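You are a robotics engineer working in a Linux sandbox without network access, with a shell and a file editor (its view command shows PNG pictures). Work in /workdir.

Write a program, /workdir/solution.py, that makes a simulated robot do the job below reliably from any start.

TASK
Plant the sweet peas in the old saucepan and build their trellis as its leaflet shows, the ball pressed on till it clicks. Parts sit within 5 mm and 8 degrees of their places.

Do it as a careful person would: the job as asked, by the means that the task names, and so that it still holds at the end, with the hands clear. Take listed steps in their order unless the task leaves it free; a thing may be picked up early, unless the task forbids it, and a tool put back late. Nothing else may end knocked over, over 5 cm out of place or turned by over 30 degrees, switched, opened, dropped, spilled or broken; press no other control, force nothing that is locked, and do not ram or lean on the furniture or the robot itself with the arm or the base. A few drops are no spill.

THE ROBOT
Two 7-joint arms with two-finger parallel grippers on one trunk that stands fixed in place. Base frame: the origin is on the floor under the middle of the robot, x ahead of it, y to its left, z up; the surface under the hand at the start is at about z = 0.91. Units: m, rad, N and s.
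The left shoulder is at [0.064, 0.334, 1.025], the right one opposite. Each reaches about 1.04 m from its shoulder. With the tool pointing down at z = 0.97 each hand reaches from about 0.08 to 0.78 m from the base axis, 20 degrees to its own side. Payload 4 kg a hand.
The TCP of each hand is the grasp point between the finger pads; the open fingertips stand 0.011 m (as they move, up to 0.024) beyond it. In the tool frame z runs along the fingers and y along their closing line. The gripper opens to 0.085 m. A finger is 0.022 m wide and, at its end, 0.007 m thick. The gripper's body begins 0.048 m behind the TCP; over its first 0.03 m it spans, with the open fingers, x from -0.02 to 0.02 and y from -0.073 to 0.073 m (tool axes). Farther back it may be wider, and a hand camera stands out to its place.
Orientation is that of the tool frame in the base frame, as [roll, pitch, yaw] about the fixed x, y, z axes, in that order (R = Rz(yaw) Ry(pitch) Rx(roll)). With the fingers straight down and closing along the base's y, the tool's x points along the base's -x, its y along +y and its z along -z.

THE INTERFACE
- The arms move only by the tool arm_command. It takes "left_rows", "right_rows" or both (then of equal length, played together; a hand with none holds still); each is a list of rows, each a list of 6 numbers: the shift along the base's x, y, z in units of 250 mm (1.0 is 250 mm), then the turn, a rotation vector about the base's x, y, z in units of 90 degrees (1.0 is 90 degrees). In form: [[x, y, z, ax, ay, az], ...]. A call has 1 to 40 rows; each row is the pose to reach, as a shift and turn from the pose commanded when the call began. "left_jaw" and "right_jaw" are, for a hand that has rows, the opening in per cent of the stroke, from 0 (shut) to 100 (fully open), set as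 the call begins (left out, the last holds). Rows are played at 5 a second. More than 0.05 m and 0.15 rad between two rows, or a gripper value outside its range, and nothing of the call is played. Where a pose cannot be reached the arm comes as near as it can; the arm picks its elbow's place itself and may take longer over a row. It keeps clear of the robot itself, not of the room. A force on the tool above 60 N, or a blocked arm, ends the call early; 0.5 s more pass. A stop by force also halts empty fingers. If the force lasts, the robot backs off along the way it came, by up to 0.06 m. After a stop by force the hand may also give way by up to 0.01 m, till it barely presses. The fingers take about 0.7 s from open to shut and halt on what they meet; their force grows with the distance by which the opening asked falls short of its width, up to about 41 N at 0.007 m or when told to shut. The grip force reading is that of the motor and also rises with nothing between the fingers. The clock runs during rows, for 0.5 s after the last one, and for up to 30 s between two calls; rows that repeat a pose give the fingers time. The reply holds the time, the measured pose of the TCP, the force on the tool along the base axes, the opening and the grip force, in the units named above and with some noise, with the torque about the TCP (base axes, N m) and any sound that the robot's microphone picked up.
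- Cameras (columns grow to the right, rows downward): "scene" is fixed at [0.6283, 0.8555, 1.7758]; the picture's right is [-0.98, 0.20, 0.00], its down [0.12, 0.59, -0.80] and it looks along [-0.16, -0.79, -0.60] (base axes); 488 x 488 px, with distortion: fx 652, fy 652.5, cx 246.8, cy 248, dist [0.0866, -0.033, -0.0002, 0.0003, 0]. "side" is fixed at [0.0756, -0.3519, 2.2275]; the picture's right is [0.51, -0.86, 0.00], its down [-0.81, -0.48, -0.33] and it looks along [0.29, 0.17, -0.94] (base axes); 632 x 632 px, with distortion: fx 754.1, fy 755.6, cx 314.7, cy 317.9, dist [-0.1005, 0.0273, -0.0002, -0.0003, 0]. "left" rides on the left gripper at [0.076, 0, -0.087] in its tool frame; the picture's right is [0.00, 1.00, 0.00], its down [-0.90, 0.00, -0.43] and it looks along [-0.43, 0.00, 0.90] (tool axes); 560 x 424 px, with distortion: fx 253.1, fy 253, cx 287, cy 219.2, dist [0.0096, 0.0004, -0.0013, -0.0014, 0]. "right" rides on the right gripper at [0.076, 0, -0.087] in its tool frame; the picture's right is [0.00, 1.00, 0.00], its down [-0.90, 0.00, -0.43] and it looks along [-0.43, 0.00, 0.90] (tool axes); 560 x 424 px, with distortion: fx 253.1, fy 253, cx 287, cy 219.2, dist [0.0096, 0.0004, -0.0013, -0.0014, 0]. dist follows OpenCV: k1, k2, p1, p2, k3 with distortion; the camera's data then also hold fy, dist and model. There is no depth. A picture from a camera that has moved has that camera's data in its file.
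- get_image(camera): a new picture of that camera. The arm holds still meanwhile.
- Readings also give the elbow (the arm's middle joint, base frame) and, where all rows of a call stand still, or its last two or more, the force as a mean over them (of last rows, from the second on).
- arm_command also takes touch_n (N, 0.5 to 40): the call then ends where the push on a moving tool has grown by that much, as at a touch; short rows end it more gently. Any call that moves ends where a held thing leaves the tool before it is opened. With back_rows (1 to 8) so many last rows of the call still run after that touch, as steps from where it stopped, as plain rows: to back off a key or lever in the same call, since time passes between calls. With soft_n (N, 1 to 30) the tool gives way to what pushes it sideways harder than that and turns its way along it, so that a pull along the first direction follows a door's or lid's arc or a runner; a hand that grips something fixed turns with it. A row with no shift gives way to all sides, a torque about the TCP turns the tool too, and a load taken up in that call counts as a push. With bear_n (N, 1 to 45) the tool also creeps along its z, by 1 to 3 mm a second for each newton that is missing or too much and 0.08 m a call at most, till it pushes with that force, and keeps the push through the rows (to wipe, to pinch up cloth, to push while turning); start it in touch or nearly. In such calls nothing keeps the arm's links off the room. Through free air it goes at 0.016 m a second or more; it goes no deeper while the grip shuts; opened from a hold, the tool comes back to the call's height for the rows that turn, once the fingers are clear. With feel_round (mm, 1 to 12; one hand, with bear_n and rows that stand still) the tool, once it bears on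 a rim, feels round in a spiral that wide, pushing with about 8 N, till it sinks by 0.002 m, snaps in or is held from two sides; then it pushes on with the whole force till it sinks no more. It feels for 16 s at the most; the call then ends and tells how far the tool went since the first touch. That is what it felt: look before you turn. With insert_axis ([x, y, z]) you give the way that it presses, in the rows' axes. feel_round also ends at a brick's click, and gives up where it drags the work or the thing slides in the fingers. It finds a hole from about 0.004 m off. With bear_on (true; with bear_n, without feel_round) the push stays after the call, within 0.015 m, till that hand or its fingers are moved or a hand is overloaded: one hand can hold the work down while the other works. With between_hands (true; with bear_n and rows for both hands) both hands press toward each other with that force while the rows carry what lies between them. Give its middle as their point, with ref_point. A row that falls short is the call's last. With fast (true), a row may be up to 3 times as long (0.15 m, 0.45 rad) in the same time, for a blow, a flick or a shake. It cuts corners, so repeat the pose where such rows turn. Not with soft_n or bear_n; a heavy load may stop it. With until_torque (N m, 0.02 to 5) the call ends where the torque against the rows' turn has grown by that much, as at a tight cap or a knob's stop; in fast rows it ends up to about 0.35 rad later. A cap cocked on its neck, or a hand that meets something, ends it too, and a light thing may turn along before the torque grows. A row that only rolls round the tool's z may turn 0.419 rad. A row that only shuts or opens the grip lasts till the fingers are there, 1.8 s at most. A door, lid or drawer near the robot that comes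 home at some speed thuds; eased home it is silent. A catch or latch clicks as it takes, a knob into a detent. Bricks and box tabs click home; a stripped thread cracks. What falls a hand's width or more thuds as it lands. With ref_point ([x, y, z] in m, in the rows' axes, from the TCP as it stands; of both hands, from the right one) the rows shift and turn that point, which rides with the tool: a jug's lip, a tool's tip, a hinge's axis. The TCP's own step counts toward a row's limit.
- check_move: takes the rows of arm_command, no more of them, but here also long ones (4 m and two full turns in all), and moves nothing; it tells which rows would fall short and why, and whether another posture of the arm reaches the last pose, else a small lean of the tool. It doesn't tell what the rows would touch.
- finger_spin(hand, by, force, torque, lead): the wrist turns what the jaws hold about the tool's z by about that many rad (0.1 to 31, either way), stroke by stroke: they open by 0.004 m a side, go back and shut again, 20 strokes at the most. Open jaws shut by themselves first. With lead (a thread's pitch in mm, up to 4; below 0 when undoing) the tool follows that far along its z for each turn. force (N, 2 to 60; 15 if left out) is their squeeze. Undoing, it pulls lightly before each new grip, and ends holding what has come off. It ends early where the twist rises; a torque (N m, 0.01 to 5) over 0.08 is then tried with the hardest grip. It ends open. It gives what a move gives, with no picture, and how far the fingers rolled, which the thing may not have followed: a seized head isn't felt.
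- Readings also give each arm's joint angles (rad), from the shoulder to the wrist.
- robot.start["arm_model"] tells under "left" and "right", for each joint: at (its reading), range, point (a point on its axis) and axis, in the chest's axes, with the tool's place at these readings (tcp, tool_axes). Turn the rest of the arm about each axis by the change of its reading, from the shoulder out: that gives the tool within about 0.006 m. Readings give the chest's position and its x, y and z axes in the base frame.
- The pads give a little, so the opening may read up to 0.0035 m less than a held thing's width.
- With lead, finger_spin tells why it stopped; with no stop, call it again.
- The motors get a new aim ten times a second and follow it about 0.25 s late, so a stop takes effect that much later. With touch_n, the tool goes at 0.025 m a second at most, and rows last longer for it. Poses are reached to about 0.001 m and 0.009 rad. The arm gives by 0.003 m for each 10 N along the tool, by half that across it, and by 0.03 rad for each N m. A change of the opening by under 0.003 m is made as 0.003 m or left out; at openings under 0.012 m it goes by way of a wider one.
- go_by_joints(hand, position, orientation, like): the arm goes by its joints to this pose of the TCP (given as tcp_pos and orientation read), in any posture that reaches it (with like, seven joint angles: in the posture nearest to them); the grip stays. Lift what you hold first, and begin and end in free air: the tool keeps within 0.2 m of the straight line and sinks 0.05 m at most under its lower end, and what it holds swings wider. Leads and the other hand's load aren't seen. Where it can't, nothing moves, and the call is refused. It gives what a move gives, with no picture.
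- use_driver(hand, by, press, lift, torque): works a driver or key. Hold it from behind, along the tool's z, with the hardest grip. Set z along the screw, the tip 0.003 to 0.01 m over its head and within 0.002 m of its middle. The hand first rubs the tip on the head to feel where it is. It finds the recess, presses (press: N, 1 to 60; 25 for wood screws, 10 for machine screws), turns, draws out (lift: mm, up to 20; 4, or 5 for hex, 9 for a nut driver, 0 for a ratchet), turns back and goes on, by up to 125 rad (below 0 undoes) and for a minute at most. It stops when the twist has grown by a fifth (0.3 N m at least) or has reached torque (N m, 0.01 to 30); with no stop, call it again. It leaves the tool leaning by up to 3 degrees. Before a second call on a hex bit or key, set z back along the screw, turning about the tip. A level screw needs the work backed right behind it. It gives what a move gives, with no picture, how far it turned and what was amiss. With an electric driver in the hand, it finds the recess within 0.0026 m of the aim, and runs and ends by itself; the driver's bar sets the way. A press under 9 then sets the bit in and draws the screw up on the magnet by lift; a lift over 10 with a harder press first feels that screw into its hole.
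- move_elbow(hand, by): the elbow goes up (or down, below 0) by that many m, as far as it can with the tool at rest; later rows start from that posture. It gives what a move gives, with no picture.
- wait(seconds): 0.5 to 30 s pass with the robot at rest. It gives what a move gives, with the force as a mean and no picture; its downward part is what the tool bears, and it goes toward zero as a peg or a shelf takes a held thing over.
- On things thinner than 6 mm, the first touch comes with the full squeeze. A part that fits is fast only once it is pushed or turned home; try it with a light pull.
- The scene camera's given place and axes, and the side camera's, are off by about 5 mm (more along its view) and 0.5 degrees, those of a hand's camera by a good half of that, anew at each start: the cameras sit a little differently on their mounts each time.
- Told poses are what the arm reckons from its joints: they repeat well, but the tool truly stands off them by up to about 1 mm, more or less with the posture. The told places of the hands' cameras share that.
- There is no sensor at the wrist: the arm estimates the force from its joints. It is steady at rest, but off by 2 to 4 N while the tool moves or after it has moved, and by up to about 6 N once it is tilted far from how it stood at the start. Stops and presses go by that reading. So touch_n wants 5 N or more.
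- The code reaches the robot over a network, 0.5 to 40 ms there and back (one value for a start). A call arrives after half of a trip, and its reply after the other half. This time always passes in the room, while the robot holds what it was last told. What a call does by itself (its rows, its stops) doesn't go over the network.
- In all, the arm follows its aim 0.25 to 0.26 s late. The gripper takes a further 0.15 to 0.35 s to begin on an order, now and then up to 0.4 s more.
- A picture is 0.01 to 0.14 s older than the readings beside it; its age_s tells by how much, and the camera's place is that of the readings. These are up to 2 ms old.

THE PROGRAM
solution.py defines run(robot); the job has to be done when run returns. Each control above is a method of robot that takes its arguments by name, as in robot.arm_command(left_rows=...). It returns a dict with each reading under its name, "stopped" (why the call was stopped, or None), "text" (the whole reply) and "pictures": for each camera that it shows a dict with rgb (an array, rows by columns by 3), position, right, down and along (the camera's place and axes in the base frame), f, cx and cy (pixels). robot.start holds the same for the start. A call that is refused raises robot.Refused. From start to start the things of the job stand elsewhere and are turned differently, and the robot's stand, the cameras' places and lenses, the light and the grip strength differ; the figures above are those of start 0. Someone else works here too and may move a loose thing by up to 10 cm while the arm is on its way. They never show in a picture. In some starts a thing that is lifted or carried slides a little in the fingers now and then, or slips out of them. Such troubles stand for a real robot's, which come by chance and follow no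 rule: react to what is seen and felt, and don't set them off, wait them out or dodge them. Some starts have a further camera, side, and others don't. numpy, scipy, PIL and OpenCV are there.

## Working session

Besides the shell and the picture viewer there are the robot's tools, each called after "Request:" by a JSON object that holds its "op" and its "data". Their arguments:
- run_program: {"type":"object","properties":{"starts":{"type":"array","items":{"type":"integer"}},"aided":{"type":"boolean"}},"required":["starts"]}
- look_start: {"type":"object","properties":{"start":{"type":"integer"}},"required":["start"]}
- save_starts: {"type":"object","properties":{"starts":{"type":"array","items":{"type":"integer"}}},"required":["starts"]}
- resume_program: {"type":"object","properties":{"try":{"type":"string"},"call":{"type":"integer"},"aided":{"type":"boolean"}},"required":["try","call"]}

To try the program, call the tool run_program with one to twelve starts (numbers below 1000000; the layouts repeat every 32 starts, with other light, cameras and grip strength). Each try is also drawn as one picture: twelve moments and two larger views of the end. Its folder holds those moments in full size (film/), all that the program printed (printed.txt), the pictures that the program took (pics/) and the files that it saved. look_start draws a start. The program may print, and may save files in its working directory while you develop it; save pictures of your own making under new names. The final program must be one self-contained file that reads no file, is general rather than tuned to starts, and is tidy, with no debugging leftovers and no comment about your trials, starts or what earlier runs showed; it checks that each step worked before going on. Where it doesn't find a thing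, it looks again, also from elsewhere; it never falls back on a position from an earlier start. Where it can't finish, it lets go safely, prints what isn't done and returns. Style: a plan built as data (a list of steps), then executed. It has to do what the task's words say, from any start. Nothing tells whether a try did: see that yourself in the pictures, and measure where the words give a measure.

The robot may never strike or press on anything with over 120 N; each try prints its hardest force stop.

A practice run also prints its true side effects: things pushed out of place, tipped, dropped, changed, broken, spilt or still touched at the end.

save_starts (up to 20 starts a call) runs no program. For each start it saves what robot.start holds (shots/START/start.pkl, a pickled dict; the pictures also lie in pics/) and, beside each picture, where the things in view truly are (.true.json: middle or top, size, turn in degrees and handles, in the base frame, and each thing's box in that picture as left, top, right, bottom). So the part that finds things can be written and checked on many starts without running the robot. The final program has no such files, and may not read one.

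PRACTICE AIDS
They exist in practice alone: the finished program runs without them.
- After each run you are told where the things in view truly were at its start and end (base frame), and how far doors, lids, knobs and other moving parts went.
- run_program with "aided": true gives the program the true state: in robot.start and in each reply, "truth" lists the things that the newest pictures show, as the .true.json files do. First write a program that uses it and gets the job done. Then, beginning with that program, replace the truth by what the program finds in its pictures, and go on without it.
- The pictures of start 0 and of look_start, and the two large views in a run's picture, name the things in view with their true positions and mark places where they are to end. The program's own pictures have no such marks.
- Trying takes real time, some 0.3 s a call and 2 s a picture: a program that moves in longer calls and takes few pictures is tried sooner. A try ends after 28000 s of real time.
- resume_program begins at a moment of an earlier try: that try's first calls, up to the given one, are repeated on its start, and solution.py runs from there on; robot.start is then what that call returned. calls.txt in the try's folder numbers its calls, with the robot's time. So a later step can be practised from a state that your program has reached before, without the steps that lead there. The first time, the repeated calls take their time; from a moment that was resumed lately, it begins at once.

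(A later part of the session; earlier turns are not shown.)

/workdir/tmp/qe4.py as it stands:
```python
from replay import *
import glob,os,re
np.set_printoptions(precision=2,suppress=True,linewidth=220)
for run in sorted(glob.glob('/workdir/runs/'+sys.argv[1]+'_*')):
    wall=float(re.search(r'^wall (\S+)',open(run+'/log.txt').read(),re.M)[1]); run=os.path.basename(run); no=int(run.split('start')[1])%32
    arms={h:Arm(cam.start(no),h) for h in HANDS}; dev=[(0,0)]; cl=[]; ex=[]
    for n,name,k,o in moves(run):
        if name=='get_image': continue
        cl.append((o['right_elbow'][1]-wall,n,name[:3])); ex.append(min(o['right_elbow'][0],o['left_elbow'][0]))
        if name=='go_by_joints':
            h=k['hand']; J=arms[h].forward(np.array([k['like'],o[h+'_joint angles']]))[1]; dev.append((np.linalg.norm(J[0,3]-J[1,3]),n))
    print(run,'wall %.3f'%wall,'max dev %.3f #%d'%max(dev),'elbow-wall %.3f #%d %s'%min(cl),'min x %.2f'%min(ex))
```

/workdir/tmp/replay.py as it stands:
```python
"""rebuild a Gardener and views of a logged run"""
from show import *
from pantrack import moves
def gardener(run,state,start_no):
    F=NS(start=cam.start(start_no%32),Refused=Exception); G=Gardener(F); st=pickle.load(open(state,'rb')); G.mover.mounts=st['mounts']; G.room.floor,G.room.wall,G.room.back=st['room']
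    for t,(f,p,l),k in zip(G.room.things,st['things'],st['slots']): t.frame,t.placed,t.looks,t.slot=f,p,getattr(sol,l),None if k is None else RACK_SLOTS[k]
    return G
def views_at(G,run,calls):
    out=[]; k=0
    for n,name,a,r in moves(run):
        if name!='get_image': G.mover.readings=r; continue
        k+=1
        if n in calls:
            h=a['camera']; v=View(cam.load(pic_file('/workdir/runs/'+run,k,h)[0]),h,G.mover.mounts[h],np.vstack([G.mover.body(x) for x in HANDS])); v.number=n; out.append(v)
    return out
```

```bash
cd /workdir/tmp && python qe4.py 064; cut -c1-230 dry_new2.txt | grep -v "^[0-9]*  total sim"; grep -c "total sim" dry_new2.txt; grep -n "cane 2\|grip #\|== cane" ../runs/064_start187/log.txt | sed -n '1,40p' | grep -A14 "== cane 1" | cut -c1-190
```

```text
064_start187 wall -0.547 max dev 0.022 #6 elbow-wall 0.099 #3 go_ min x -0.13
064_start384 wall -0.497 max dev 0.015 #203 elbow-wall 0.078 #3 go_ min x -0.13
064_start417 wall -0.547 max dev 0.015 #441 elbow-wall 0.071 #3 go_ min x -0.08
064_start454 wall -0.497 max dev 0.021 #4 elbow-wall 0.067 #3 go_ min x -0.12
064_start463 wall -0.547 max dev 0.026 #7 elbow-wall 0.072 #3 go_ min x -0.12
064_start481 wall -0.547 max dev 0.026 #7 elbow-wall 0.078 #4 go_ min x -0.11
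064_start547 wall -0.599 max dev 0.013 #236 elbow-wall 0.147 #323 arm min x -0.14
064_start552 wall -0.497 max dev 0.011 #21 elbow-wall 0.108 #7 go_ min x -0.09
064_start553 wall -0.497 max dev 0.021 #421 elbow-wall 0.090 #3 go_ min x -0.11
064_start554 wall -0.597 max dev 0.020 #26 elbow-wall 0.138 #355 arm min x -0.12
064_start573 wall -0.497 max dev 0.011 #23 elbow-wall 0.111 #5 go_ min x -0.13
064_start86 wall -0.499 max dev 0.019 #5 elbow-wall 0.088 #3 go_ min x -0.12
398:== cane 1 done at call 312 t 406 cpu 74
430:  grip #338 moved 1.3 mytilt 0 blue hoop: err[0.6 -0.1 0.3] true z[1.252, 1.269] tilt 0 yaw -90.0 (mine -90.1)
451:  grip #341 moved 0.5 mytilt 0 blue hoop: err[0.7 -0.9 1.0] true z[1.225, 1.242] tilt 0 yaw -89.0 (mine -89.5)cut: dry_new2.txt: No such file or directory
grep: dry_new2.txt: No such file or directory
```

```bash
cd /workdir && awk '/== label done/{f=1} /== cane 1 done/{f=0} f' runs/064_start187/log.txt | grep -v "^  mates\|^  fit\|^depth" | cut -c1-170 | head -60; grep -n "def attempt" -B22 -A40 src/i_job.py
```

```text
== label done at call 188 t 274 cpu 50
choose cane 3 right aside False leeway 0 w 0.008 tilt 60 az 0 above 0 at [ 0.6255 -0.2855  0.9151]
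  #189 t276 r arm jaw=26 p[ 0.3945 -0.1758  1.0765] F[-0.4  0.1 -1.1] w0.0227 g0  
  #193 t282 r arm touch=8 p[ 0.6143 -0.2804  1.1045] F[-2.4 -1.1 -2.8] w0.0227 g0  
  #194 t283 r arm jaw=0 p[ 0.6143 -0.2802  1.1045] F[-2.2 -0.9 -2.7] w0.0081 g40  
  #200 t290 l arm jaw=100 p[ 0.4388 -0.0292  1.0376] F[-1.1 -3.4 -1.4] w0.0852 g0  
  grip #203 moved 1.7 mytilt 0 cane 3: err[0.0 0.5 1.1] true z[1.046, 1.336] tilt 0 yaw -91.0 (mine -90.5)
  grip #206 moved 1.0 mytilt 0 cane 3: err[0.8 0.5 1.0] true z[0.995, 1.285] tilt 0 yaw -90.0 (mine -90.0)
  #208 t298 r arm touch=6 p[ 0.5546 -0.1418  1.1667] F[-1.5  1.2 -0.8] w0.0081 g40  
  #209 t302 r arm touch=6 p[ 0.5548 -0.1409  1.1145] F[-2.   0.5  4.1] w0.0081 g40  
  grip #211 moved 1.2 mytilt 1 cane 3: err[1.2 -0.1 0.8] true z[0.925, 1.215] tilt 0 yaw -90.0 (mine -90.1)
  #213 t304 r arm jaw=18 p[ 0.5549 -0.1412  1.1143] F[-1.1 -1.1 -1.1] w0.0152 g0  
  #214 t307 r arm touch=8 p[ 0.5162 -0.1413  1.1355] F[ 0.2 -1.2 -3.2] w0.0152 g0  
   True cane 3: err[0.8 0.6 2.2] true z[0.925, 1.215] tilt 0 yaw -91.0 (mine -90.2)
== cane 3 done at call 216 t 307 cpu 55
choose cane 2 right aside False leeway 0 w 0.008 tilt 60 az 0 above 0 at [ 0.6048 -0.3309  0.9151]
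  #217 t309 r arm jaw=26 p[ 0.516  -0.1413  1.1354] F[-0.1 -1.1 -3.3] w0.0220 g0  
  #218 t310 r go_  p[ 0.5451 -0.224   1.131 ] F[-1.8  0.6 -3.5] w0.0220 g0   SLOW 0.7 cpu 0.0
  #222 t316 r arm touch=8 p[ 0.5933 -0.3275  1.1047] F[-1.1 -0.4 -1.8] w0.0220 g0  
  #223 t317 r arm jaw=0 p[ 0.5933 -0.3275  1.1048] F[-1.5 -1.  -1.3] w0.0081 g40  
  #229 t324 l arm jaw=100 p[0.5288 0.0004 1.0388] F[-1.7 -3.  -1.2] w0.0852 g0  
  grip #233 moved 17.5 mytilt 3 cane 2: err[8.3 2.5 -0.8] true z[1.046, 1.336] tilt 0 yaw -75.0 (mine -75.0)
Step 'stand cane 2 in its ferrule': the cane 2 has slid in the fingers.
  #237 t333 l arm jaw=100 p[0.5044 0.0414 1.0746] F[ 0.2 -2.8 -2.2] w0.0852 g0  
  grip #240 moved 6.4 mytilt 1 cane 2: err[12.5 3.0 0.6] true z[1.045, 1.336] tilt 3 yaw -75.0 (mine -75.2)
  grip #243 moved 3.6 mytilt 0 cane 2: err[9.0 2.9 0.1] true z[0.995, 1.286] tilt 5 yaw -75.0 (mine -75.3)
  grip #246 moved 20.0 mytilt 5 cane 2: err[1.1 0.8 0.9] true z[0.996, 1.287] tilt 5 yaw -75.0 (mine -75.1)
Step 'stand cane 2 in its ferrule': the cane 2 has slid in the fingers.
  #250 t343 l arm jaw=100 p[0.5041 0.0404 1.0748] F[ 0.1 -2.5 -2.1] w0.0852 g0  
  grip #253 moved 10.1 mytilt 2 cane 2: err[5.4 1.7 -0.2] true z[1.046, 1.336] tilt 1 yaw -75.0 (mine -75.1)
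Step 'stand cane 2 in its ferrule': the cane 2 has slid in the fingers.
  #257 t349 l arm jaw=100 p[0.5043 0.0418 1.0748] F[ 0.  -2.6 -2. ] w0.0852 g0  
  grip #260 moved 9.7 mytilt 2 cane 2: err[0.8 0.4 1.4] true z[1.046, 1.336] tilt 2 yaw -75.0 (mine -75.4)
Step 'stand cane 2 in its ferrule': the cane 2 has slid in the fingers.
  #263 t353 l arm jaw=100 p[0.5043 0.0418 1.0748] F[-0.1 -2.6 -1.8] w0.0852 g0  
  grip #266 moved 4.7 mytilt 1 cane 2: err[3.2 0.9 0.5] true z[1.044, 1.334] tilt 0 yaw -75.0 (mine -75.4)
  grip #269 moved 5.4 mytilt 1 cane 2: err[0.8 -0.1 1.6] true z[0.995, 1.286] tilt 1 yaw -75.0 (mine -75.4)
  grip #272 moved 0.5 mytilt 0 cane 2: err[-0.0 -0.0 1.6] true z[0.994, 1.285] tilt 0 yaw -75.0 (mine -74.8)
  #274 t362 r arm touch=6 p[ 0.4591 -0.0873  1.1679] F[-1.4 -0.2 -2.1] w0.0081 g40  
  #275 t366 r arm touch=6 p[ 0.4579 -0.0865  1.1145] F[-1.1  0.5  1.6] w0.0081 g40  
  grip #277 moved 0.6 mytilt 0 cane 2: err[0.8 0.1 1.3] true z[0.925, 1.215] tilt 0 yaw -75.0 (mine -74.9)
  #279 t368 r arm jaw=18 p[ 0.458  -0.0864  1.1146] F[-1.7  0.8 -2.2] w0.0152 g0  
  #280 t371 r arm touch=8 p[ 0.4195 -0.0973  1.1356] F[-0.4  2.1 -4. ] w0.0152 g0  
   True cane 2: err[0.5 0.3 1.7] true z[0.925, 1.215] tilt 0 yaw -75.0 (mine -75.2)
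== cane 2 done at call 282 t 371 cpu 70
choose cane 1 right aside False leeway 0 w 0.008 tilt 60 az 0 above 0 at [ 0.5847 -0.3768  0.915 ]
  #283 t373 r arm jaw=26 p[ 0.4197 -0.0972  1.1352] F[-0.4  2.2 -3.9] w0.0220 g0  
  #285 t377 r go_  p[ 0.5387 -0.3569  1.1273] F[-2.8  0.4 -2.3] w0.0220 g0   SLOW 1.1 cpu 0.0
  #288 t380 r arm touch=8 p[ 0.5745 -0.3727  1.1048] F[-3.4 -2.2 -0.6] w0.0220 g0  
  #289 t381 r arm jaw=0 p[ 0.5745 -0.3726  1.1048] F[-3.3 -2.2 -0.3] w0.0081 g40  
  #296 t389 l arm jaw=100 p[0.5039 0.0408 1.0749] F[-0.6 -1.8 -1.3] w0.0852 g0  
  grip #299 moved 1.4 mytilt 0 cane 1: err[0.9 0.2 -0.2] true z[1.045, 1.335] tilt 0 yaw -90.0 (mine -90.0)
  grip #302 moved 1.7 mytilt 0 cane 1: err[0.4 -0.2 1.4] true z[0.995, 1.285] tilt 0 yaw -90.0 (mine -90.0)
  #304 t398 r arm touch=6 p[ 0.4587 -0.1962  1.1676] F[-2.3  2.3 -0.8] w0.0081 g40  
  #305 t401 r arm touch=6 p[ 0.4586 -0.1954  1.1145] F[0.7 0.  2.4] w0.0081 g40  
  grip #307 moved 1.1 mytilt 0 cane 1: err[1.1 0.4 1.3] true z[0.925, 1.215] tilt 0 yaw -90.0 (mine -90.3)
  #309 t404 r arm jaw=18 p[ 0.4587 -0.1964  1.1129] F[-1.1 -0.3 -2.4] w0.0152 g0  
  #310 t406 r arm touch=8 p[ 0.4196 -0.1954  1.1352] F[-1.1 -0.3 -2.8] w0.0152 g0  
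   True cane 1: err[0.2 0.9 1.5] true z[0.925, 1.215] tilt 0 yaw -90.0 (mine -90.2)
435-            return False
436-        mover.jaw(held.hand, 0)
437-        if not 0.003 < mover.width(held.hand) < THIN:
438-            return False
439-        held.in_tool = held.in_tool @ turn(Z, (heading(held.in_tool[1, :3]) + 90) % 180 - 90)
440-        held.width, held.part.period = mover.width(held.hand), 180
441-        mover.take_load(held.hand, load_spheres(LABEL, held.in_tool))
442-        return True
443-
444-    def check(self, step, part, hand):
445-        """See where a part that has left a hand has come to rest; tells whether that is its seat."""
446-        seat = shifted(step.entry_pose(self.pan), -step.entry * Z)
447-        if np.linalg.norm((part.frame - seat)[:2, 3]) < 0.02:
448-            same = max(part.alike(1), key=lambda same: np.trace(part.frame[:3, :3].T @ (seat @ same)[:3, :3]))
449-            if self.eyes.find_at(part, [seat @ same, part.frame]):
450-                part.placed = self.is_seated(step, part, part.frame)
451-                if part.placed and part.shape is SEEDLING:
452-                    self.pan.looks = SMALL_MARKS
453-                return part.placed
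454-        self.eyes.find_again(part, [self.mover.view(hand)], fallen=True)
455-        return False
456-
457:    def attempt(self, step):
458-        """Take a part, unless one is held, and put it in its seat or aside; tells whether the step is done."""
459-        self.eyes.find_missing(self.held and self.held.part)
460-        try:
461-            if not self.held:
462-                self.take(step)
463-            held = self.held
464-            if held.awkward:
465-                self.put_aside(step)
466-            else:
467-                self.put(step)
468-        except Slipped:
469-            held = self.held
470-            if self.holds_faces():
471-                raise Moved("the label has turned in the fingers") from None
472-            print(f"The {held.part.name} has slipped out of the fingers.")
473-            self.let_go(np.zeros(3))
474-        return self.check(step, held.part, held.hand)
475-
476-    def carry_out(self, step):
477-        """Do one step, and set right what goes wrong on the way."""
478-        troubles = []
479-        for _ in range(TRIES):
480-            try:
481-                if self.attempt(step):
482-                    return
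483-            except Moved as news:
484-                print(f"Step '{step.name}': {news}.")
485-            except Trouble as trouble:
486-                print(f"Step '{step.name}': {trouble}.")
487-                troubles.append(str(trouble))
488-                if troubles.count(str(trouble)) == SAME_TROUBLES:
489-                    break
490-                if self.held:
491-                    self.held.mishaps += 1
492-                    self.held.awkward |= self.held.mishaps > 1 and self.held.part.shape is not LABEL
493-        raise Trouble(f"step '{step.name}' keeps failing")
494-
495-    def clear_away(self):
496-        """Set down what is still held, and take both hands away from the work."""
497-        setting_down = [self.put_aside, self.put_aside, self.put_down]
```

```bash
cd /workdir && grep -n "^TRIES\|^SAME_TROUBLES" src/*.py; sed -n 205,425p src/i_job.py
```

```text
src/i_job.py:12:TRIES, SAME_TROUBLES = 14, 5
                return (part, aside, *choice)
        if parts[0].shape is LABEL:        # it has its writing on both faces, so it may be turned round if need be
            parts[0].period = 180
        self.eyes.find_again(parts[0], [], fallen=True)
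        raise Trouble(f"no grip fits the {parts[0].name}")

    def take(self, step):
        """Pick up a part for this step."""
        mover = self.mover
        for _ in range(5):
            part, aside, hand, grip, tools, route = self.choose(step)
            mover.jaw(hand, grip.width + OPEN)
            try:
                mover.go(hand, route)
            except NoRoom:
                part.dead_ends.append((hand, route[0]))
                raise
            expected, views = part.frame, [mover.view(hand)]
            if not self.eyes.confirm(part, views, 0.0015):
                print(f"The {part.name} is not where it was; looking for it.")
                self.eyes.find_again(part, views + [mover.view(other(hand))])
                continue
            change = difference(tools[1], part.frame @ inverse(expected) @ tools[1])
            if np.linalg.norm(change[:3]) < 0.005:
                break
        else:
            raise Trouble(f"the {part.name} does not stay where it is seen")
        before, hold, *way_out = (shifted(tool, change[:3]) for tool in tools)
        mover.line(hand, before)
        may_wedge = part.shape is LABEL and part.frame[2, 2] > 0.9       # a full squeeze twists it in its slot
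        asked = grip.width - (0.0015 if may_wedge else 0.008 if part.shape is SEEDLING else grip.width)
        arrived = mover.feel(hand, hold, 0.025, 8) < 0.002
        if arrived:
            mover.jaw(hand, asked)
        if abs(mover.width(hand) - grip.width) > 0.004 or mover.width(hand) < asked + 0.0006:
            mover.jaw(hand, grip.width + OPEN)
            mover.line(hand, before)
            if part.frame[2, 3] < TABLE + 0.035:
                self.eyes.find_again(part, [mover.view(hand)], fallen=True)
            raise Trouble(f"the fingers did not {'close on' if arrived else 'get to'} the {part.name}")
        self.held = Held(part, hand, inverse(hold) @ part.frame, mover.width(hand), None if aside else part.slot, aside)
        mover.take_load(hand, load_spheres(part.shape, self.held.in_tool))
        part.frame = part.slot = None
        for tool in way_out:
            mover.line(hand, tool, speed=0.04)
        if may_wedge:
            mover.jaw(hand, 0)

    def observe(self, points, elevation, route):
        """Bring the other hand's camera to where it sees these points across the view of the holding hand's camera."""
        hand = self.held.hand
        own = heading(place(self.mover.tool(hand), CAMERA) - np.reshape(points, (-1, 3)).mean(0))

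        def dislike(azimuth, above):
            return abs(above - elevation) / 20 + 3 * np.cos(np.radians(azimuth - own)) ** 2

        self.mover.jaw(other(hand), STROKE)
        try:
            self.mover.aim_camera(other(hand), points, 0.24, dislike, np.vstack(self.mover.bulk(hand, route)))
        except NoRoom:
            print("The second camera finds no good place; going on with what it sees.")

    def pads(self):
        return self.mover.tool(self.held.hand) @ pose((fingertip(self.held.width) - 0.006) * Z)

    def measure(self, mates=(), half_hidden=False):
        """Find the held part and its mates in new pictures; returns its pose in the tool and if they were seen."""
        held, views = self.held, [self.mover.view(hand) for hand in HANDS]
        tool = self.mover.tool(held.hand)
        self.eyes.heed(views, *mates)
        part = in_fingers(held.part.shape, tool @ held.in_tool, self.pads())
        for view in views if part.shape is LABEL else ():
            view.free *= view.uncovered(np.array([[*place(part.frame, 0.1 * Z), 0.018]]))    # its top is in shadow
        if not half_hidden:
            part = self.eyes.find_in_fingers(part.shape, self.pads(), part.frame, views)
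        leaning = 0.002 if self.pan in mates else 0.015
        guesses = [Guess(mate.looks, mate.frame, (0.002, 0.002, 0.0005, leaning, leaning, 0.02)) for mate in mates]
        fit(guesses, views)
        fit([part] + guesses, views, FINE)
        seen = [(mate, guess) for mate, guess in zip(mates, guesses) if guess.quality > 0.25]
        missed = any(guess.quality < 0.15 and max(guess.count) > 40 for guess in guesses)
        for mate, guess in seen:
            mate.frame = guess.frame
        vague = part.shape is SEEDLING and part.shape.moves(tool @ held.in_tool, part.frame) < SLIDE
        in_tool = held.in_tool if vague or part.quality < 0.25 else inverse(tool) @ part.frame
        return in_tool, bool(seen) and not missed

    def check_grip(self, mates=()):
        """Measure, and plan anew if the part has slid in the fingers or its mates are not where they were."""
        (in_tool, seen), held = self.measure(mates), self.held
        tool, shape = self.mover.tool(held.hand), held.part.shape
        before, after = tool @ held.in_tool, tool @ in_tool
        held.in_tool, self.mover.loads[held.hand] = in_tool, load_spheres(shape, in_tool)
        if shape.moves(before, after) > SLIDE or np.linalg.norm(difference(before, after)[3:]) > TWIST:
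            sunk = (place(before, shape.sparse) - place(after, shape.sparse))[:, 2].max()
            self.mover.rise(held.hand, tool[2, 3] + sunk)
            raise Moved(f"the {held.part.name} has slid in the fingers")
        if mates and not seen and "pan" not in held.doubts:
            held.doubts.add("pan")
            self.eyes.check_pan(other(held.hand))
            raise Moved("the saucepan needed another look")

    def glance(self):
        """On the way, see with the holding hand's camera if the part is in place; if in doubt, fetch the other."""
        held, shape = self.held, self.held.part.shape
        if "grip" in held.doubts or "white" in shape.inner:
            return
        guess = in_fingers(shape, self.mover.tool(held.hand) @ held.in_tool, self.pads())
        fit([guess], [self.mover.view(held.hand)])
        if guess.quality < 0.35:
            held.doubts.add("grip")
            self.observe(place(guess.frame, shape.middle), 20, self.mover.posture(held.hand)[None])
            self.check_grip()
            raise Moved(f"the {held.part.name} needed another look")

    def carry(self, targets):
        """Bring the held part over a target, with an eye on the grip; returns the way down and the arm's route."""
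        held = self.held
        tools, route = self.planner.way_to_put(held, targets)
        try:
            self.mover.go(held.hand, route, lookout=self.glance)
        except NoRoom:
            held.awkward |= bool(held.dead_ends)
            held.dead_ends.append(route[0])
            held.part.dead_ends.append((held.hand, self.mover.posture(held.hand)))
            raise
        return tools, route

    def aim(self, step, height):
        """The tool's pose that brings the held part, with the least turn, to this height above its entry."""
        held = self.held
        entry, now = step.entry_pose(self.pan), self.mover.tool(held.hand) @ held.in_tool
        same = max(held.part.alike(1), key=lambda same: np.trace(now[:3, :3].T @ (entry @ same)[:3, :3]))
        return shifted(entry @ same @ inverse(held.in_tool), height * Z)

    def line_up(self, step):
        """Hold the part just above its entry, and correct that till the cameras agree."""
        for _ in range(4):
            self.mover.line(self.held.hand, self.aim(step, 0.01), speed=0.05)
            self.check_grip(step.mates)
            if np.linalg.norm(difference(self.mover.tool(self.held.hand), self.aim(step, 0.01))[:2]) < 0.0012:
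                break

    def insert(self, step):
        """Lower the part onto its seat; where it catches, look again and try a little turned or to the side."""
        mover, hand = self.mover, self.held.hand
        mover.snapped = False
        twists = LABEL_TWISTS if self.held.part.shape is LABEL and self.held.width > THIN else (0, 0)
        nudges = [polar(step.nudge, a) for a in (90, 270, 0, 180)]
        for degrees, nudge in [(degrees, np.zeros(3)) for degrees in twists] + [(0, nudge) for nudge in nudges]:
            self.held.in_tool = self.held.in_tool @ turn(Z, degrees)
            self.line_up(step)
            above, inside, seated = (shifted(self.aim(step, height), nudge)
                                     for height in (0.004, -0.007, step.drop - step.entry))
            mover.line(hand, above, speed=0.02)
            if mover.feel(hand, inside, 0.006) < 0.003:
                if step.snaps:
                    self.press(seated)
                else:
                    mover.feel(hand, seated, 0.02)
            if step.snaps and mover.snapped:
                return
            in_tool, _ = self.measure(step.mates, half_hidden=step.mates[0] is self.pan)
            if not step.snaps and self.is_seated(step, self.held.part, mover.tool(hand) @ in_tool):
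                self.held.in_tool = in_tool
                return
            height = (mover.tool(hand) - self.aim(step, -step.entry))[2, 3]
            mover.line(hand, shifted(mover.tool(hand), (step.entry + 0.004 - height) * Z), speed=0.02)
        raise Trouble(f"the {self.held.part.name} does not go into its place")

    def is_seated(self, step, part, frame):
        seat, middle = shifted(step.entry_pose(self.pan), -step.entry * Z), pose(part.shape.middle[2] * Z)
        misses = [difference(seat @ same @ middle, frame @ middle) for same in part.alike(2)]
        miss = min(misses, key=lambda miss: np.linalg.norm(miss[3:]))
        blur = 0.004 * (part.shape is SEEDLING)       # leaves tell a place only roughly
        return np.linalg.norm(miss[:3]) < 0.005 + blur and np.linalg.norm(miss[3:]) < np.radians(8)

    def press(self, seated):
        """Press the held part on, harder each time till it snaps, and ease off again."""
        mover, hand = self.mover, self.held.hand
        for force in (18, 24, 30):
            goal = shifted(seated, -0.0009 * force * Z)
            if not mover.snapped and not mover.line(hand, goal, speed=0.008, touch_n=force):
                mover.line(hand, shifted(mover.tool(hand), (mover.tool(hand) - goal)[:3, 3]), speed=0.02)

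    def let_go(self, away):
        """Open the fingers and draw them back by this much."""
        mover, held = self.mover, self.held
        mover.line(held.hand, shifted(mover.tool(held.hand), 0.001 * Z), speed=0.005)
        held.part.frame, self.held = mover.tool(held.hand) @ held.in_tool, None
        mover.take_load(held.hand, NO_LOAD)
        mover.jaw(held.hand, held.width + OPEN / 2)
        goal = shifted(mover.tool(held.hand), away)
        if mover.feel(held.hand, goal, 0.025, 8) > 0.01:
            mover.jaw(held.hand, held.width + 2 * OPEN)
            mover.feel(held.hand, goal, 0.025, 8)

    def put(self, step):
        """Bring the held part to its seat and leave it there."""
        (_, _, seated, away), route = self.carry([self.planner.in_pan(step, self.held.part)])
        meetings = [polar(CIRCLE, a) for a in CANE_ANGLES] if len(step.mates) == 3 else [0 * Z]
        points = place(step.entry_pose(self.pan), meetings)
        self.observe(np.vstack([points, points + 0.015 * Z]), step.watch_from, route)
        self.check_grip(step.mates)
        self.insert(step)
        self.let_go((away - seated)[:3, 3])

    def put_aside(self, step=None):
        """Set the held part down, so that it can be taken anew."""
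        mover, held = self.mover, self.held
        (_, entry, seated, away), _ = self.carry(self.planner.asides(held, step))
        mover.line(held.hand, shifted(entry, 0.015 * Z), speed=0.05)
        if mover.feel(held.hand, shifted(seated, -0.002 * Z), 0.015) > 0.015:
            mover.line(held.hand, shifted(entry, 0.03 * Z), speed=0.05)
            held.slot = None
            raise Trouble(f"the {held.part.name} met something as it was put aside")
        self.let_go((away - seated)[:3, 3])

    def put_down(self):
        """Lower the held part onto whatever is under it, and let go."""
        hand = self.held.hand
```

```bash
cd /workdir && awk '/== cane 3 done/{f=1} /== cane 2 done/{f=0} f' runs/064_start187/log.txt | grep "^  mates\|^  fit\|grip" | cut -c1-170 | sed -n 1,40p; cat tmp/show.py | head -40
```

```text
  fit 220_confirm_121: ? [-0.3 0.0 0.0|0.0 0.0 0.2] 647/694
  fit 225_glance_122: CANE [-7.8 3.5 2.0|1.3 2.8 -0.0] 242/268
  fit 227_glance_123: CANE [4.0 -0.5 1.2|-0.0 -0.5 -0.0] 221/263
  fit 233_best_of_124: CANE [0.9 0.3 0.1|0.0 -0.1 -0.0] 40/141,228/274
  fit 233_best_of_125: CANE [0.5 -0.2 2.2|-0.0 -0.1 0.0] 51/163,207/275
  fit 233_best_of_126: CANE [0.6 -0.0 -0.0|-0.0 -0.0 0.0] 81/226,192/279
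  fit 233_best_of_127: CANE [0.6 -0.0 0.5|-0.0 -0.1 0.0] 75/236,180/276
  fit 233_best_of_128: CANE [0.5 -0.0 -0.3|-0.0 -0.0 0.0] 71/224,167/274
  fit 233_best_of_129: CANE [-0.0 -0.0 1.7|0.3 -1.2 0.0] 43/125,235/278
  fit 233_best_of_130: CANE [-3.5 -1.1 -1.5|-0.8 2.7 0.0] 44/127,240/278
  fit 233_best_of_131: CANE [2.6 0.6 0.4|0.7 -2.6 -0.0] 35/125,230/310
  mates [-0.4 -0.6 -0.1|0.0 -0.0 -0.2]
  fit 233_measure_132: CANE [-0.2 -0.1 -0.1|-0.2 0.5 0.0] 44/128,240/290; SMALL_MARKS [-0.1 -0.4 -0.0|0.0 -0.0 0.0] 35/37,0/0
  grip #233 moved 17.5 mytilt 3 cane 2: err[8.3 2.5 -0.8] true z[1.046, 1.336] tilt 0 yaw -75.0 (mine -75.0)
  fit 235_glance_133: CANE [-5.6 -2.0 0.9|-0.4 1.1 0.1] 239/291
  fit 240_best_of_134: CANE [0.5 -0.2 0.2|0.2 -1.4 0.1] 31/161,234/292
  fit 240_best_of_135: CANE [-0.1 -0.4 2.3|0.4 -1.8 0.0] 59/183,202/269
  fit 240_best_of_136: CANE [-1.0 -1.0 0.3|-0.0 -0.7 0.1] 55/220,191/296
  fit 240_best_of_137: CANE [-0.3 -0.8 1.0|0.2 -1.3 0.1] 60/236,183/297
  fit 240_best_of_138: CANE [-1.0 -1.0 0.5|-0.0 -0.5 0.1] 52/224,170/296
  fit 240_best_of_139: CANE [-1.3 -1.3 1.1|-0.4 0.8 0.0] 20/133,236/292
  fit 240_best_of_140: CANE [1.0 -0.2 1.6|0.1 -0.7 0.0] 24/160,230/271
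  fit 240_best_of_141: CANE [1.9 0.4 0.5|0.6 -2.0 -0.2] 25/127,203/313
  mates [-0.0 -0.2 -0.1|0.0 0.0 0.0]
  fit 240_measure_142: CANE [-0.1 -0.1 0.1|-0.0 0.2 -0.0] 21/133,233/292; SMALL_MARKS [-0.2 0.2 -0.1|0.0 0.0 -0.0] 32/36,0/0
  grip #240 moved 6.4 mytilt 1 cane 2: err[12.5 3.0 0.6] true z[1.045, 1.336] tilt 3 yaw -75.0 (mine -75.2)
  fit 243_best_of_143: CANE [-2.0 0.2 -0.3|0.0 0.2 0.1] 40/191,222/292
  fit 243_best_of_144: CANE [-2.0 -0.1 2.0|0.1 -0.1 0.1] 40/186,199/295
  fit 243_best_of_145: CANE [-1.9 0.2 -0.1|0.1 0.1 0.1] 34/173,182/295
  fit 243_best_of_146: CANE [-1.8 0.2 -0.0|0.1 -0.1 0.1] 31/162,174/298
  fit 243_best_of_147: CANE [-1.7 0.4 -0.0|0.2 -0.3 0.1] 30/154,158/294
  fit 243_best_of_148: CANE [1.3 1.3 0.1|0.4 -0.4 -0.2] 38/166,205/333
  fit 243_best_of_149: CANE [-0.6 0.7 -1.1|0.2 -0.0 -0.0] 41/191,226/267
  fit 243_best_of_150: CANE [2.7 1.6 -0.6|0.6 -1.3 -0.1] 36/166,213/339
  mates [0.6 0.7 0.2|-0.0 -0.0 0.1]
  fit 243_measure_151: CANE [0.3 -0.3 -0.4|-0.1 -0.1 0.0] 38/190,223/287; SMALL_MARKS [0.0 0.1 0.1|0.0 -0.0 -0.0] 28/36,21/24
  grip #243 moved 3.6 mytilt 0 cane 2: err[9.0 2.9 0.1] true z[0.995, 1.286] tilt 5 yaw -75.0 (mine -75.3)
  fit 246_best_of_152: CANE [2.7 1.1 1.3|1.1 -4.2 0.0] 131/197,223/269
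  fit 246_best_of_153: CANE [2.7 1.0 3.2|1.1 -4.2 -0.0] 128/194,196/266
  fit 246_best_of_154: CANE [3.6 1.5 -1.5|1.2 -4.2 -0.0] 115/173,169/268
"""show.py RUN TAGGLOB... : overlays of saved fits"""
import glob,pickle,sys
from dev import *
import sol
from types import SimpleNamespace as NS
def pic_file(run,n,h):
    l=[f for f in sorted(glob.glob(f'{run}/pics/*.png')) if '/000_' not in f]
    if '005_' in run: n=[1,2,6,8,10,12,14,17,20,22,25,28,32].index(n)+1
    assert h in l[n-1],(n,h,l[n-1])
    return [l[n-1]]
def load_fit(f,run=None):
    d=pickle.load(open(f,'rb')); run=run or f.rsplit('/',1)[0]; V=[]
    if not glob.glob(run+'/pics'): run=run.rsplit('/',1)[0]
    for n,h,frame,free in d['views']:
        v=View(cam.load(pic_file(run,n,h)[0]),h,np.eye(4),np.array([[0,0,-5,0.01,0]])); v.frame=frame; v.free=np.unpackbits(free).reshape(v.free.shape).astype(np.float32); v.number=n; V.append(v)
    d['views']=V; d['shapes']=[getattr(sol,b[0],None) for b in d['before']]
    d['known']=[NS(name=n,shape=getattr(sol,s),frame=fr) for n,s,fr in d['things'] if fr is not None and not any(np.allclose(fr,b[1]) for b in d['before'])]
    for v in V: v.heed(d['known'])
    return d
def fitpic(v,items,size=620):
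    im=draw(v,items,3,True); k=size/max(im.shape[:2]); im=cv2.resize(im,None,fx=k,fy=k,interpolation=cv2.INTER_AREA if k<1 else cv2.INTER_CUBIC)
    if v.frame[2,1]<0: im=cv2.rotate(im,cv2.ROTATE_180)
    cv2.putText(im,f'{v.number}{v.hand[0]}',(5,18),0,0.6,(0,255,255),2); return im
if __name__=='__main__':
    run=glob.glob(f'/workdir/runs/{sys.argv[1]}*')[0]; ims=[]
    for t in sys.argv[2:]:
        for f in sorted(glob.glob(f'{run}/**/fit_{t}*.pkl',recursive=True)):
            d=load_fit(f); ims+=[fitpic(v,list(zip(d['shapes'],d['after'])),460) for v in d['views']]
    mont.mont(ims,4 if len(ims)>3 else len(ims))
```

```bash
cd /workdir/tmp && python show.py 064_start187 233_measure 240_measure 243_measure 260_measure && grep -n "def find_in_fingers" -B2 -A32 ../src/h_eyes.py; grep -n "def in_fingers" -A14 ../src/*.py; grep -n "def best_of" -A22 ../src/*.py
```

```text
119-
120-    @staticmethod
121:    def find_in_fingers(shape, pads, frame, views):
122-        """The best guess for a held part, which may have slid between the pads and turned about its own axis."""
123-        def merit(guess):
124-            """The farther a guess is from where the part was, the better it has to fit."""
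125-            return guess.share - min(1.5 * shape.moves(frame, guess.frame), 0.15) - 0.01 * (guess is not still)
126-
127-        def best_of(so_far, frames):
128-            guesses = [in_fingers(shape, candidate, pads) for candidate in frames]
129-            for guess in guesses:
130-                fit([guess], views)
131-            return max([so_far] + [guess for guess in guesses if guess.quality > 0.45], key=merit)
132-
133-        still = in_fingers(shape, frame, pads)
134-        fit([still], views, FINE)
135-        best = best_of(still, [shifted(frame, -depth * Z) for depth in (0, 0.006, 0.012, 0.018, 0.024)])
136-        if shape is not SEEDLING:
137-            best = best_of(best, search_fingers(shape, pads, frame, views))
138-        if shape in (BLUE_HOOP, WHITE_HOOP, LABEL):
139-            turned = best_of(best, [best.frame @ turn(Z, degrees) for degrees in range(-30, 31, 6) if degrees])
140-            if shape is not LABEL or turned.share > best.share + 0.12:
141-                best = turned
142-        return best
143-
144-    def find_racked(self, thing, views, fallen):
145-        """Find a cane or the label in the rack; tells whether it is there."""
146-        if self.rack.frame is None or thing.shape not in (CANE, LABEL):
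147-            return False
148-        self.heed(views, thing)
149-        self.rack.frame = self.rack.frame @ turn(Z, 180 * (self.rack.frame[0, 0] < 0))
150-        free = [slot for slot in RACK_SLOTS if all(t.slot is not slot for t in self.room.things)]
151-        guesses = [self.resting(thing, self.rack.frame @ slot, 0.004) for slot in free]
152-        for guess in guesses:
153-            fit([guess], views)
../src/h_eyes.py:31:def in_fingers(shape, frame, pads):
../src/h_eyes.py-32-    """A guess for a part between two pads. A label held by its edges shows little of its turn, so that is kept."""
../src/h_eyes.py-33-    if shape is LABEL and abs(pads[:3, 1] @ frame[:3, 0]) < 0.9:
../src/h_eyes.py-34-        return Guess(shape, frame, (0.004, 0.002, 0.004, 0.03, 0.08, 0.0005), pose(pads[:3, 3], frame[:3, :3]))
../src/h_eyes.py-35-    return Guess(shape, frame, (0.004, 0.001, 0.004, 0.02, 0.08, 0.04), pads)
../src/h_eyes.py-36-
../src/h_eyes.py-37-
../src/h_eyes.py-38-class Eyes:
../src/h_eyes.py-39-    """Keeps the places of the things up to date."""
../src/h_eyes.py-40-
../src/h_eyes.py-41-    def __init__(self, mover, room):
../src/h_eyes.py-42-        self.mover, self.room = mover, room
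../src/h_eyes.py-43-        self.pan, self.rack = room.things[:2]
../src/h_eyes.py-44-
../src/h_eyes.py-45-    def heed(self, views, *but):
../src/h_eyes.py:127:        def best_of(so_far, frames):
../src/h_eyes.py-128-            guesses = [in_fingers(shape, candidate, pads) for candidate in frames]
../src/h_eyes.py-129-            for guess in guesses:
../src/h_eyes.py-130-                fit([guess], views)
../src/h_eyes.py-131-            return max([so_far] + [guess for guess in guesses if guess.quality > 0.45], key=merit)
../src/h_eyes.py-132-
../src/h_eyes.py-133-        still = in_fingers(shape, frame, pads)
../src/h_eyes.py-134-        fit([still], views, FINE)
../src/h_eyes.py-135-        best = best_of(still, [shifted(frame, -depth * Z) for depth in (0, 0.006, 0.012, 0.018, 0.024)])
../src/h_eyes.py-136-        if shape is not SEEDLING:
../src/h_eyes.py-137-            best = best_of(best, search_fingers(shape, pads, frame, views))
../src/h_eyes.py-138-        if shape in (BLUE_HOOP, WHITE_HOOP, LABEL):
../src/h_eyes.py-139-            turned = best_of(best, [best.frame @ turn(Z, degrees) for degrees in range(-30, 31, 6) if degrees])
../src/h_eyes.py-140-            if shape is not LABEL or turned.share > best.share + 0.12:
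../src/h_eyes.py-141-                best = turned
../src/h_eyes.py-142-        return best
../src/h_eyes.py-143-
../src/h_eyes.py-144-    def find_racked(self, thing, views, fallen):
../src/h_eyes.py-145-        """Find a cane or the label in the rack; tells whether it is there."""
../src/h_eyes.py-146-        if self.rack.frame is None or thing.shape not in (CANE, LABEL):
../src/h_eyes.py-147-            return False
../src/h_eyes.py-148-        self.heed(views, thing)
../src/h_eyes.py-149-        self.rack.frame = self.rack.frame @ turn(Z, 180 * (self.rack.frame[0, 0] < 0))
```

View /workdir/tmp/a.png

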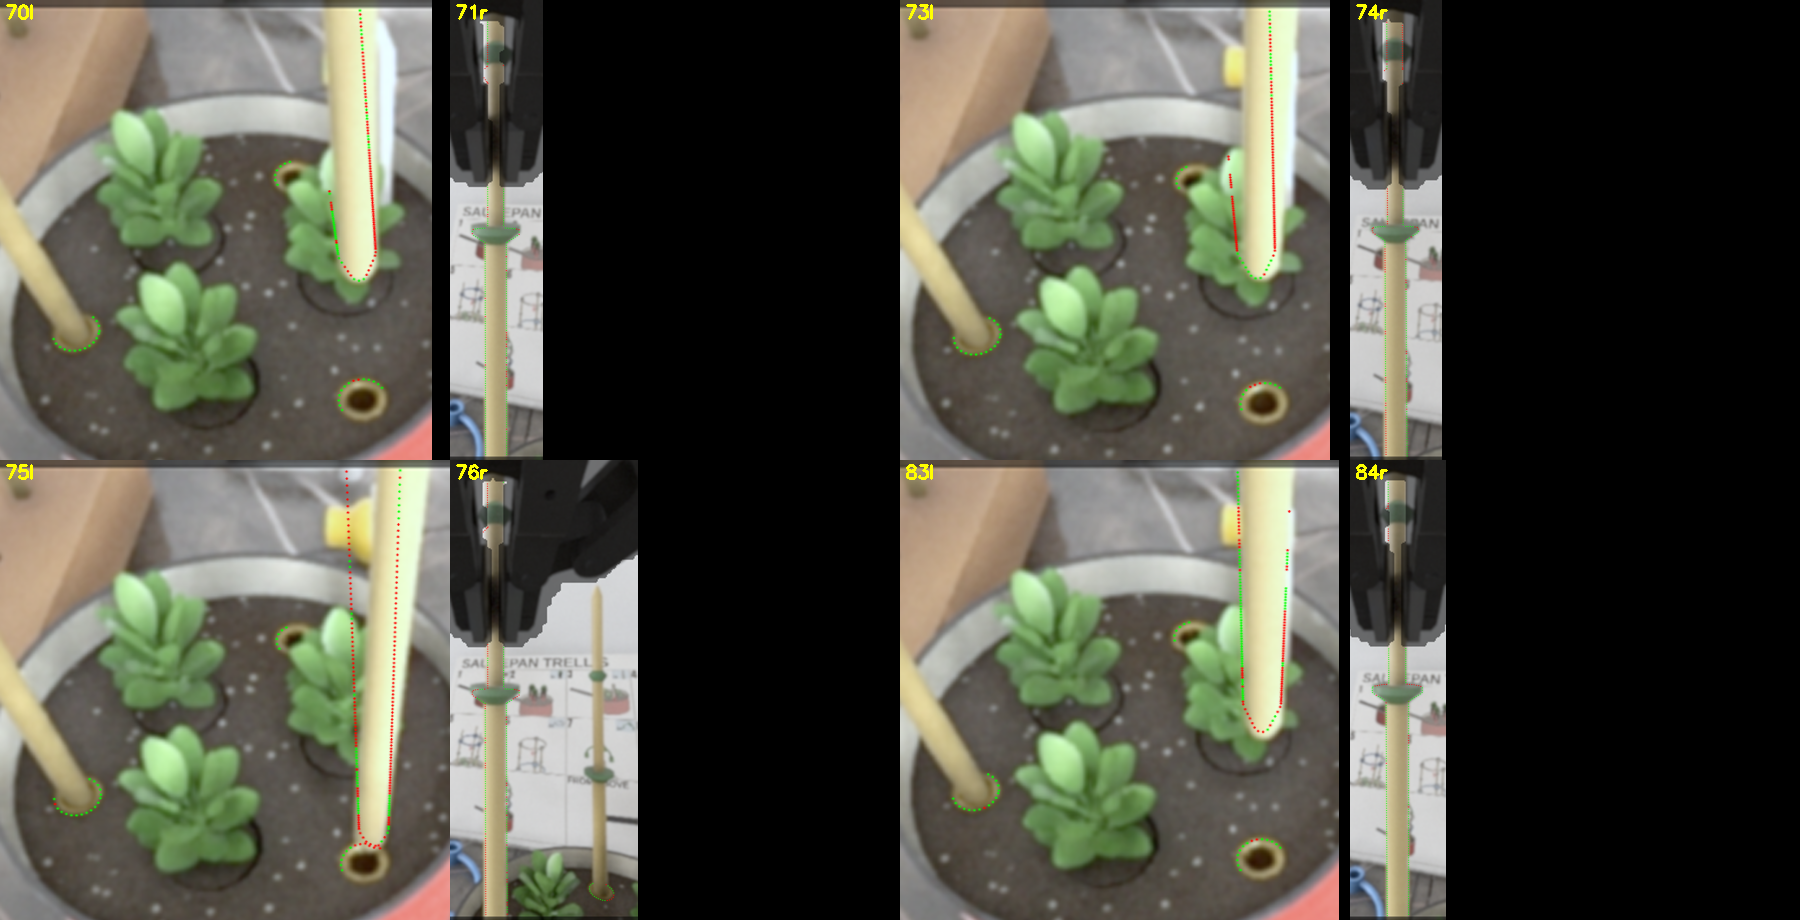

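```bash
cd /workdir; cat tmp/dry_new2.txt | tail -40; cat tmp/build.sh; wc -l src/*.py; awk 'length>120{print FILENAME": "FNR}' src/*.py; ps aux | grep fake | head
```

```text
#!/bin/bash
# build.sh            -> tmp/sol.py only
# build.sh dev [state.pkl] -> solution.py with the dev logger ; build.sh final -> clean solution.py
cd /workdir; cat src/[a-y]_*.py > tmp/sol.py
if [ "$1" = dev ]; then cat tmp/sol.py src/z_dev.py > solution.py
  if [ -n "$2" ]; then echo "RESUME = '$(base64 -w0 $2)'" >> solution.py; fi
  if [ -f tmp/extra.py ]; then cat tmp/extra.py >> solution.py; fi
fi
if [ "$1" = final ]; then cp tmp/sol.py solution.py; fi
   106 src/a_geometry.py
   124 src/b_shapes.py
   312 src/c_vision.py
   136 src/d_arm.py
    88 src/e_room.py
   377 src/f_mover.py
   163 src/g_plan.py
   313 src/h_eyes.py
   519 src/i_job.py
   132 src/z_dev.py
  2270 total
src/z_dev.py: 16
src/z_dev.py: 21
src/z_dev.py: 24
src/z_dev.py: 25
src/z_dev.py: 26
src/z_dev.py: 32
src/z_dev.py: 35
src/z_dev.py: 39
src/z_dev.py: 41
src/z_dev.py: 45
src/z_dev.py: 50
src/z_dev.py: 52
src/z_dev.py: 54
src/z_dev.py: 67
src/z_dev.py: 69
src/z_dev.py: 70
src/z_dev.py: 71
src/z_dev.py: 77
src/z_dev.py: 83
src/z_dev.py: 85
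src/z_dev.py: 92
src/z_dev.py: 94
src/z_dev.py: 100
src/z_dev.py: 107
src/z_dev.py: 111
src/z_dev.py: 112
src/z_dev.py: 122
src/z_dev.py: 125
src/z_dev.py: 132
agent    20642  0.0  0.0   4320  2660 ?        S    05:42   0:00 grep fakecat: tmp/dry_new2.txt: No such file or directory
```

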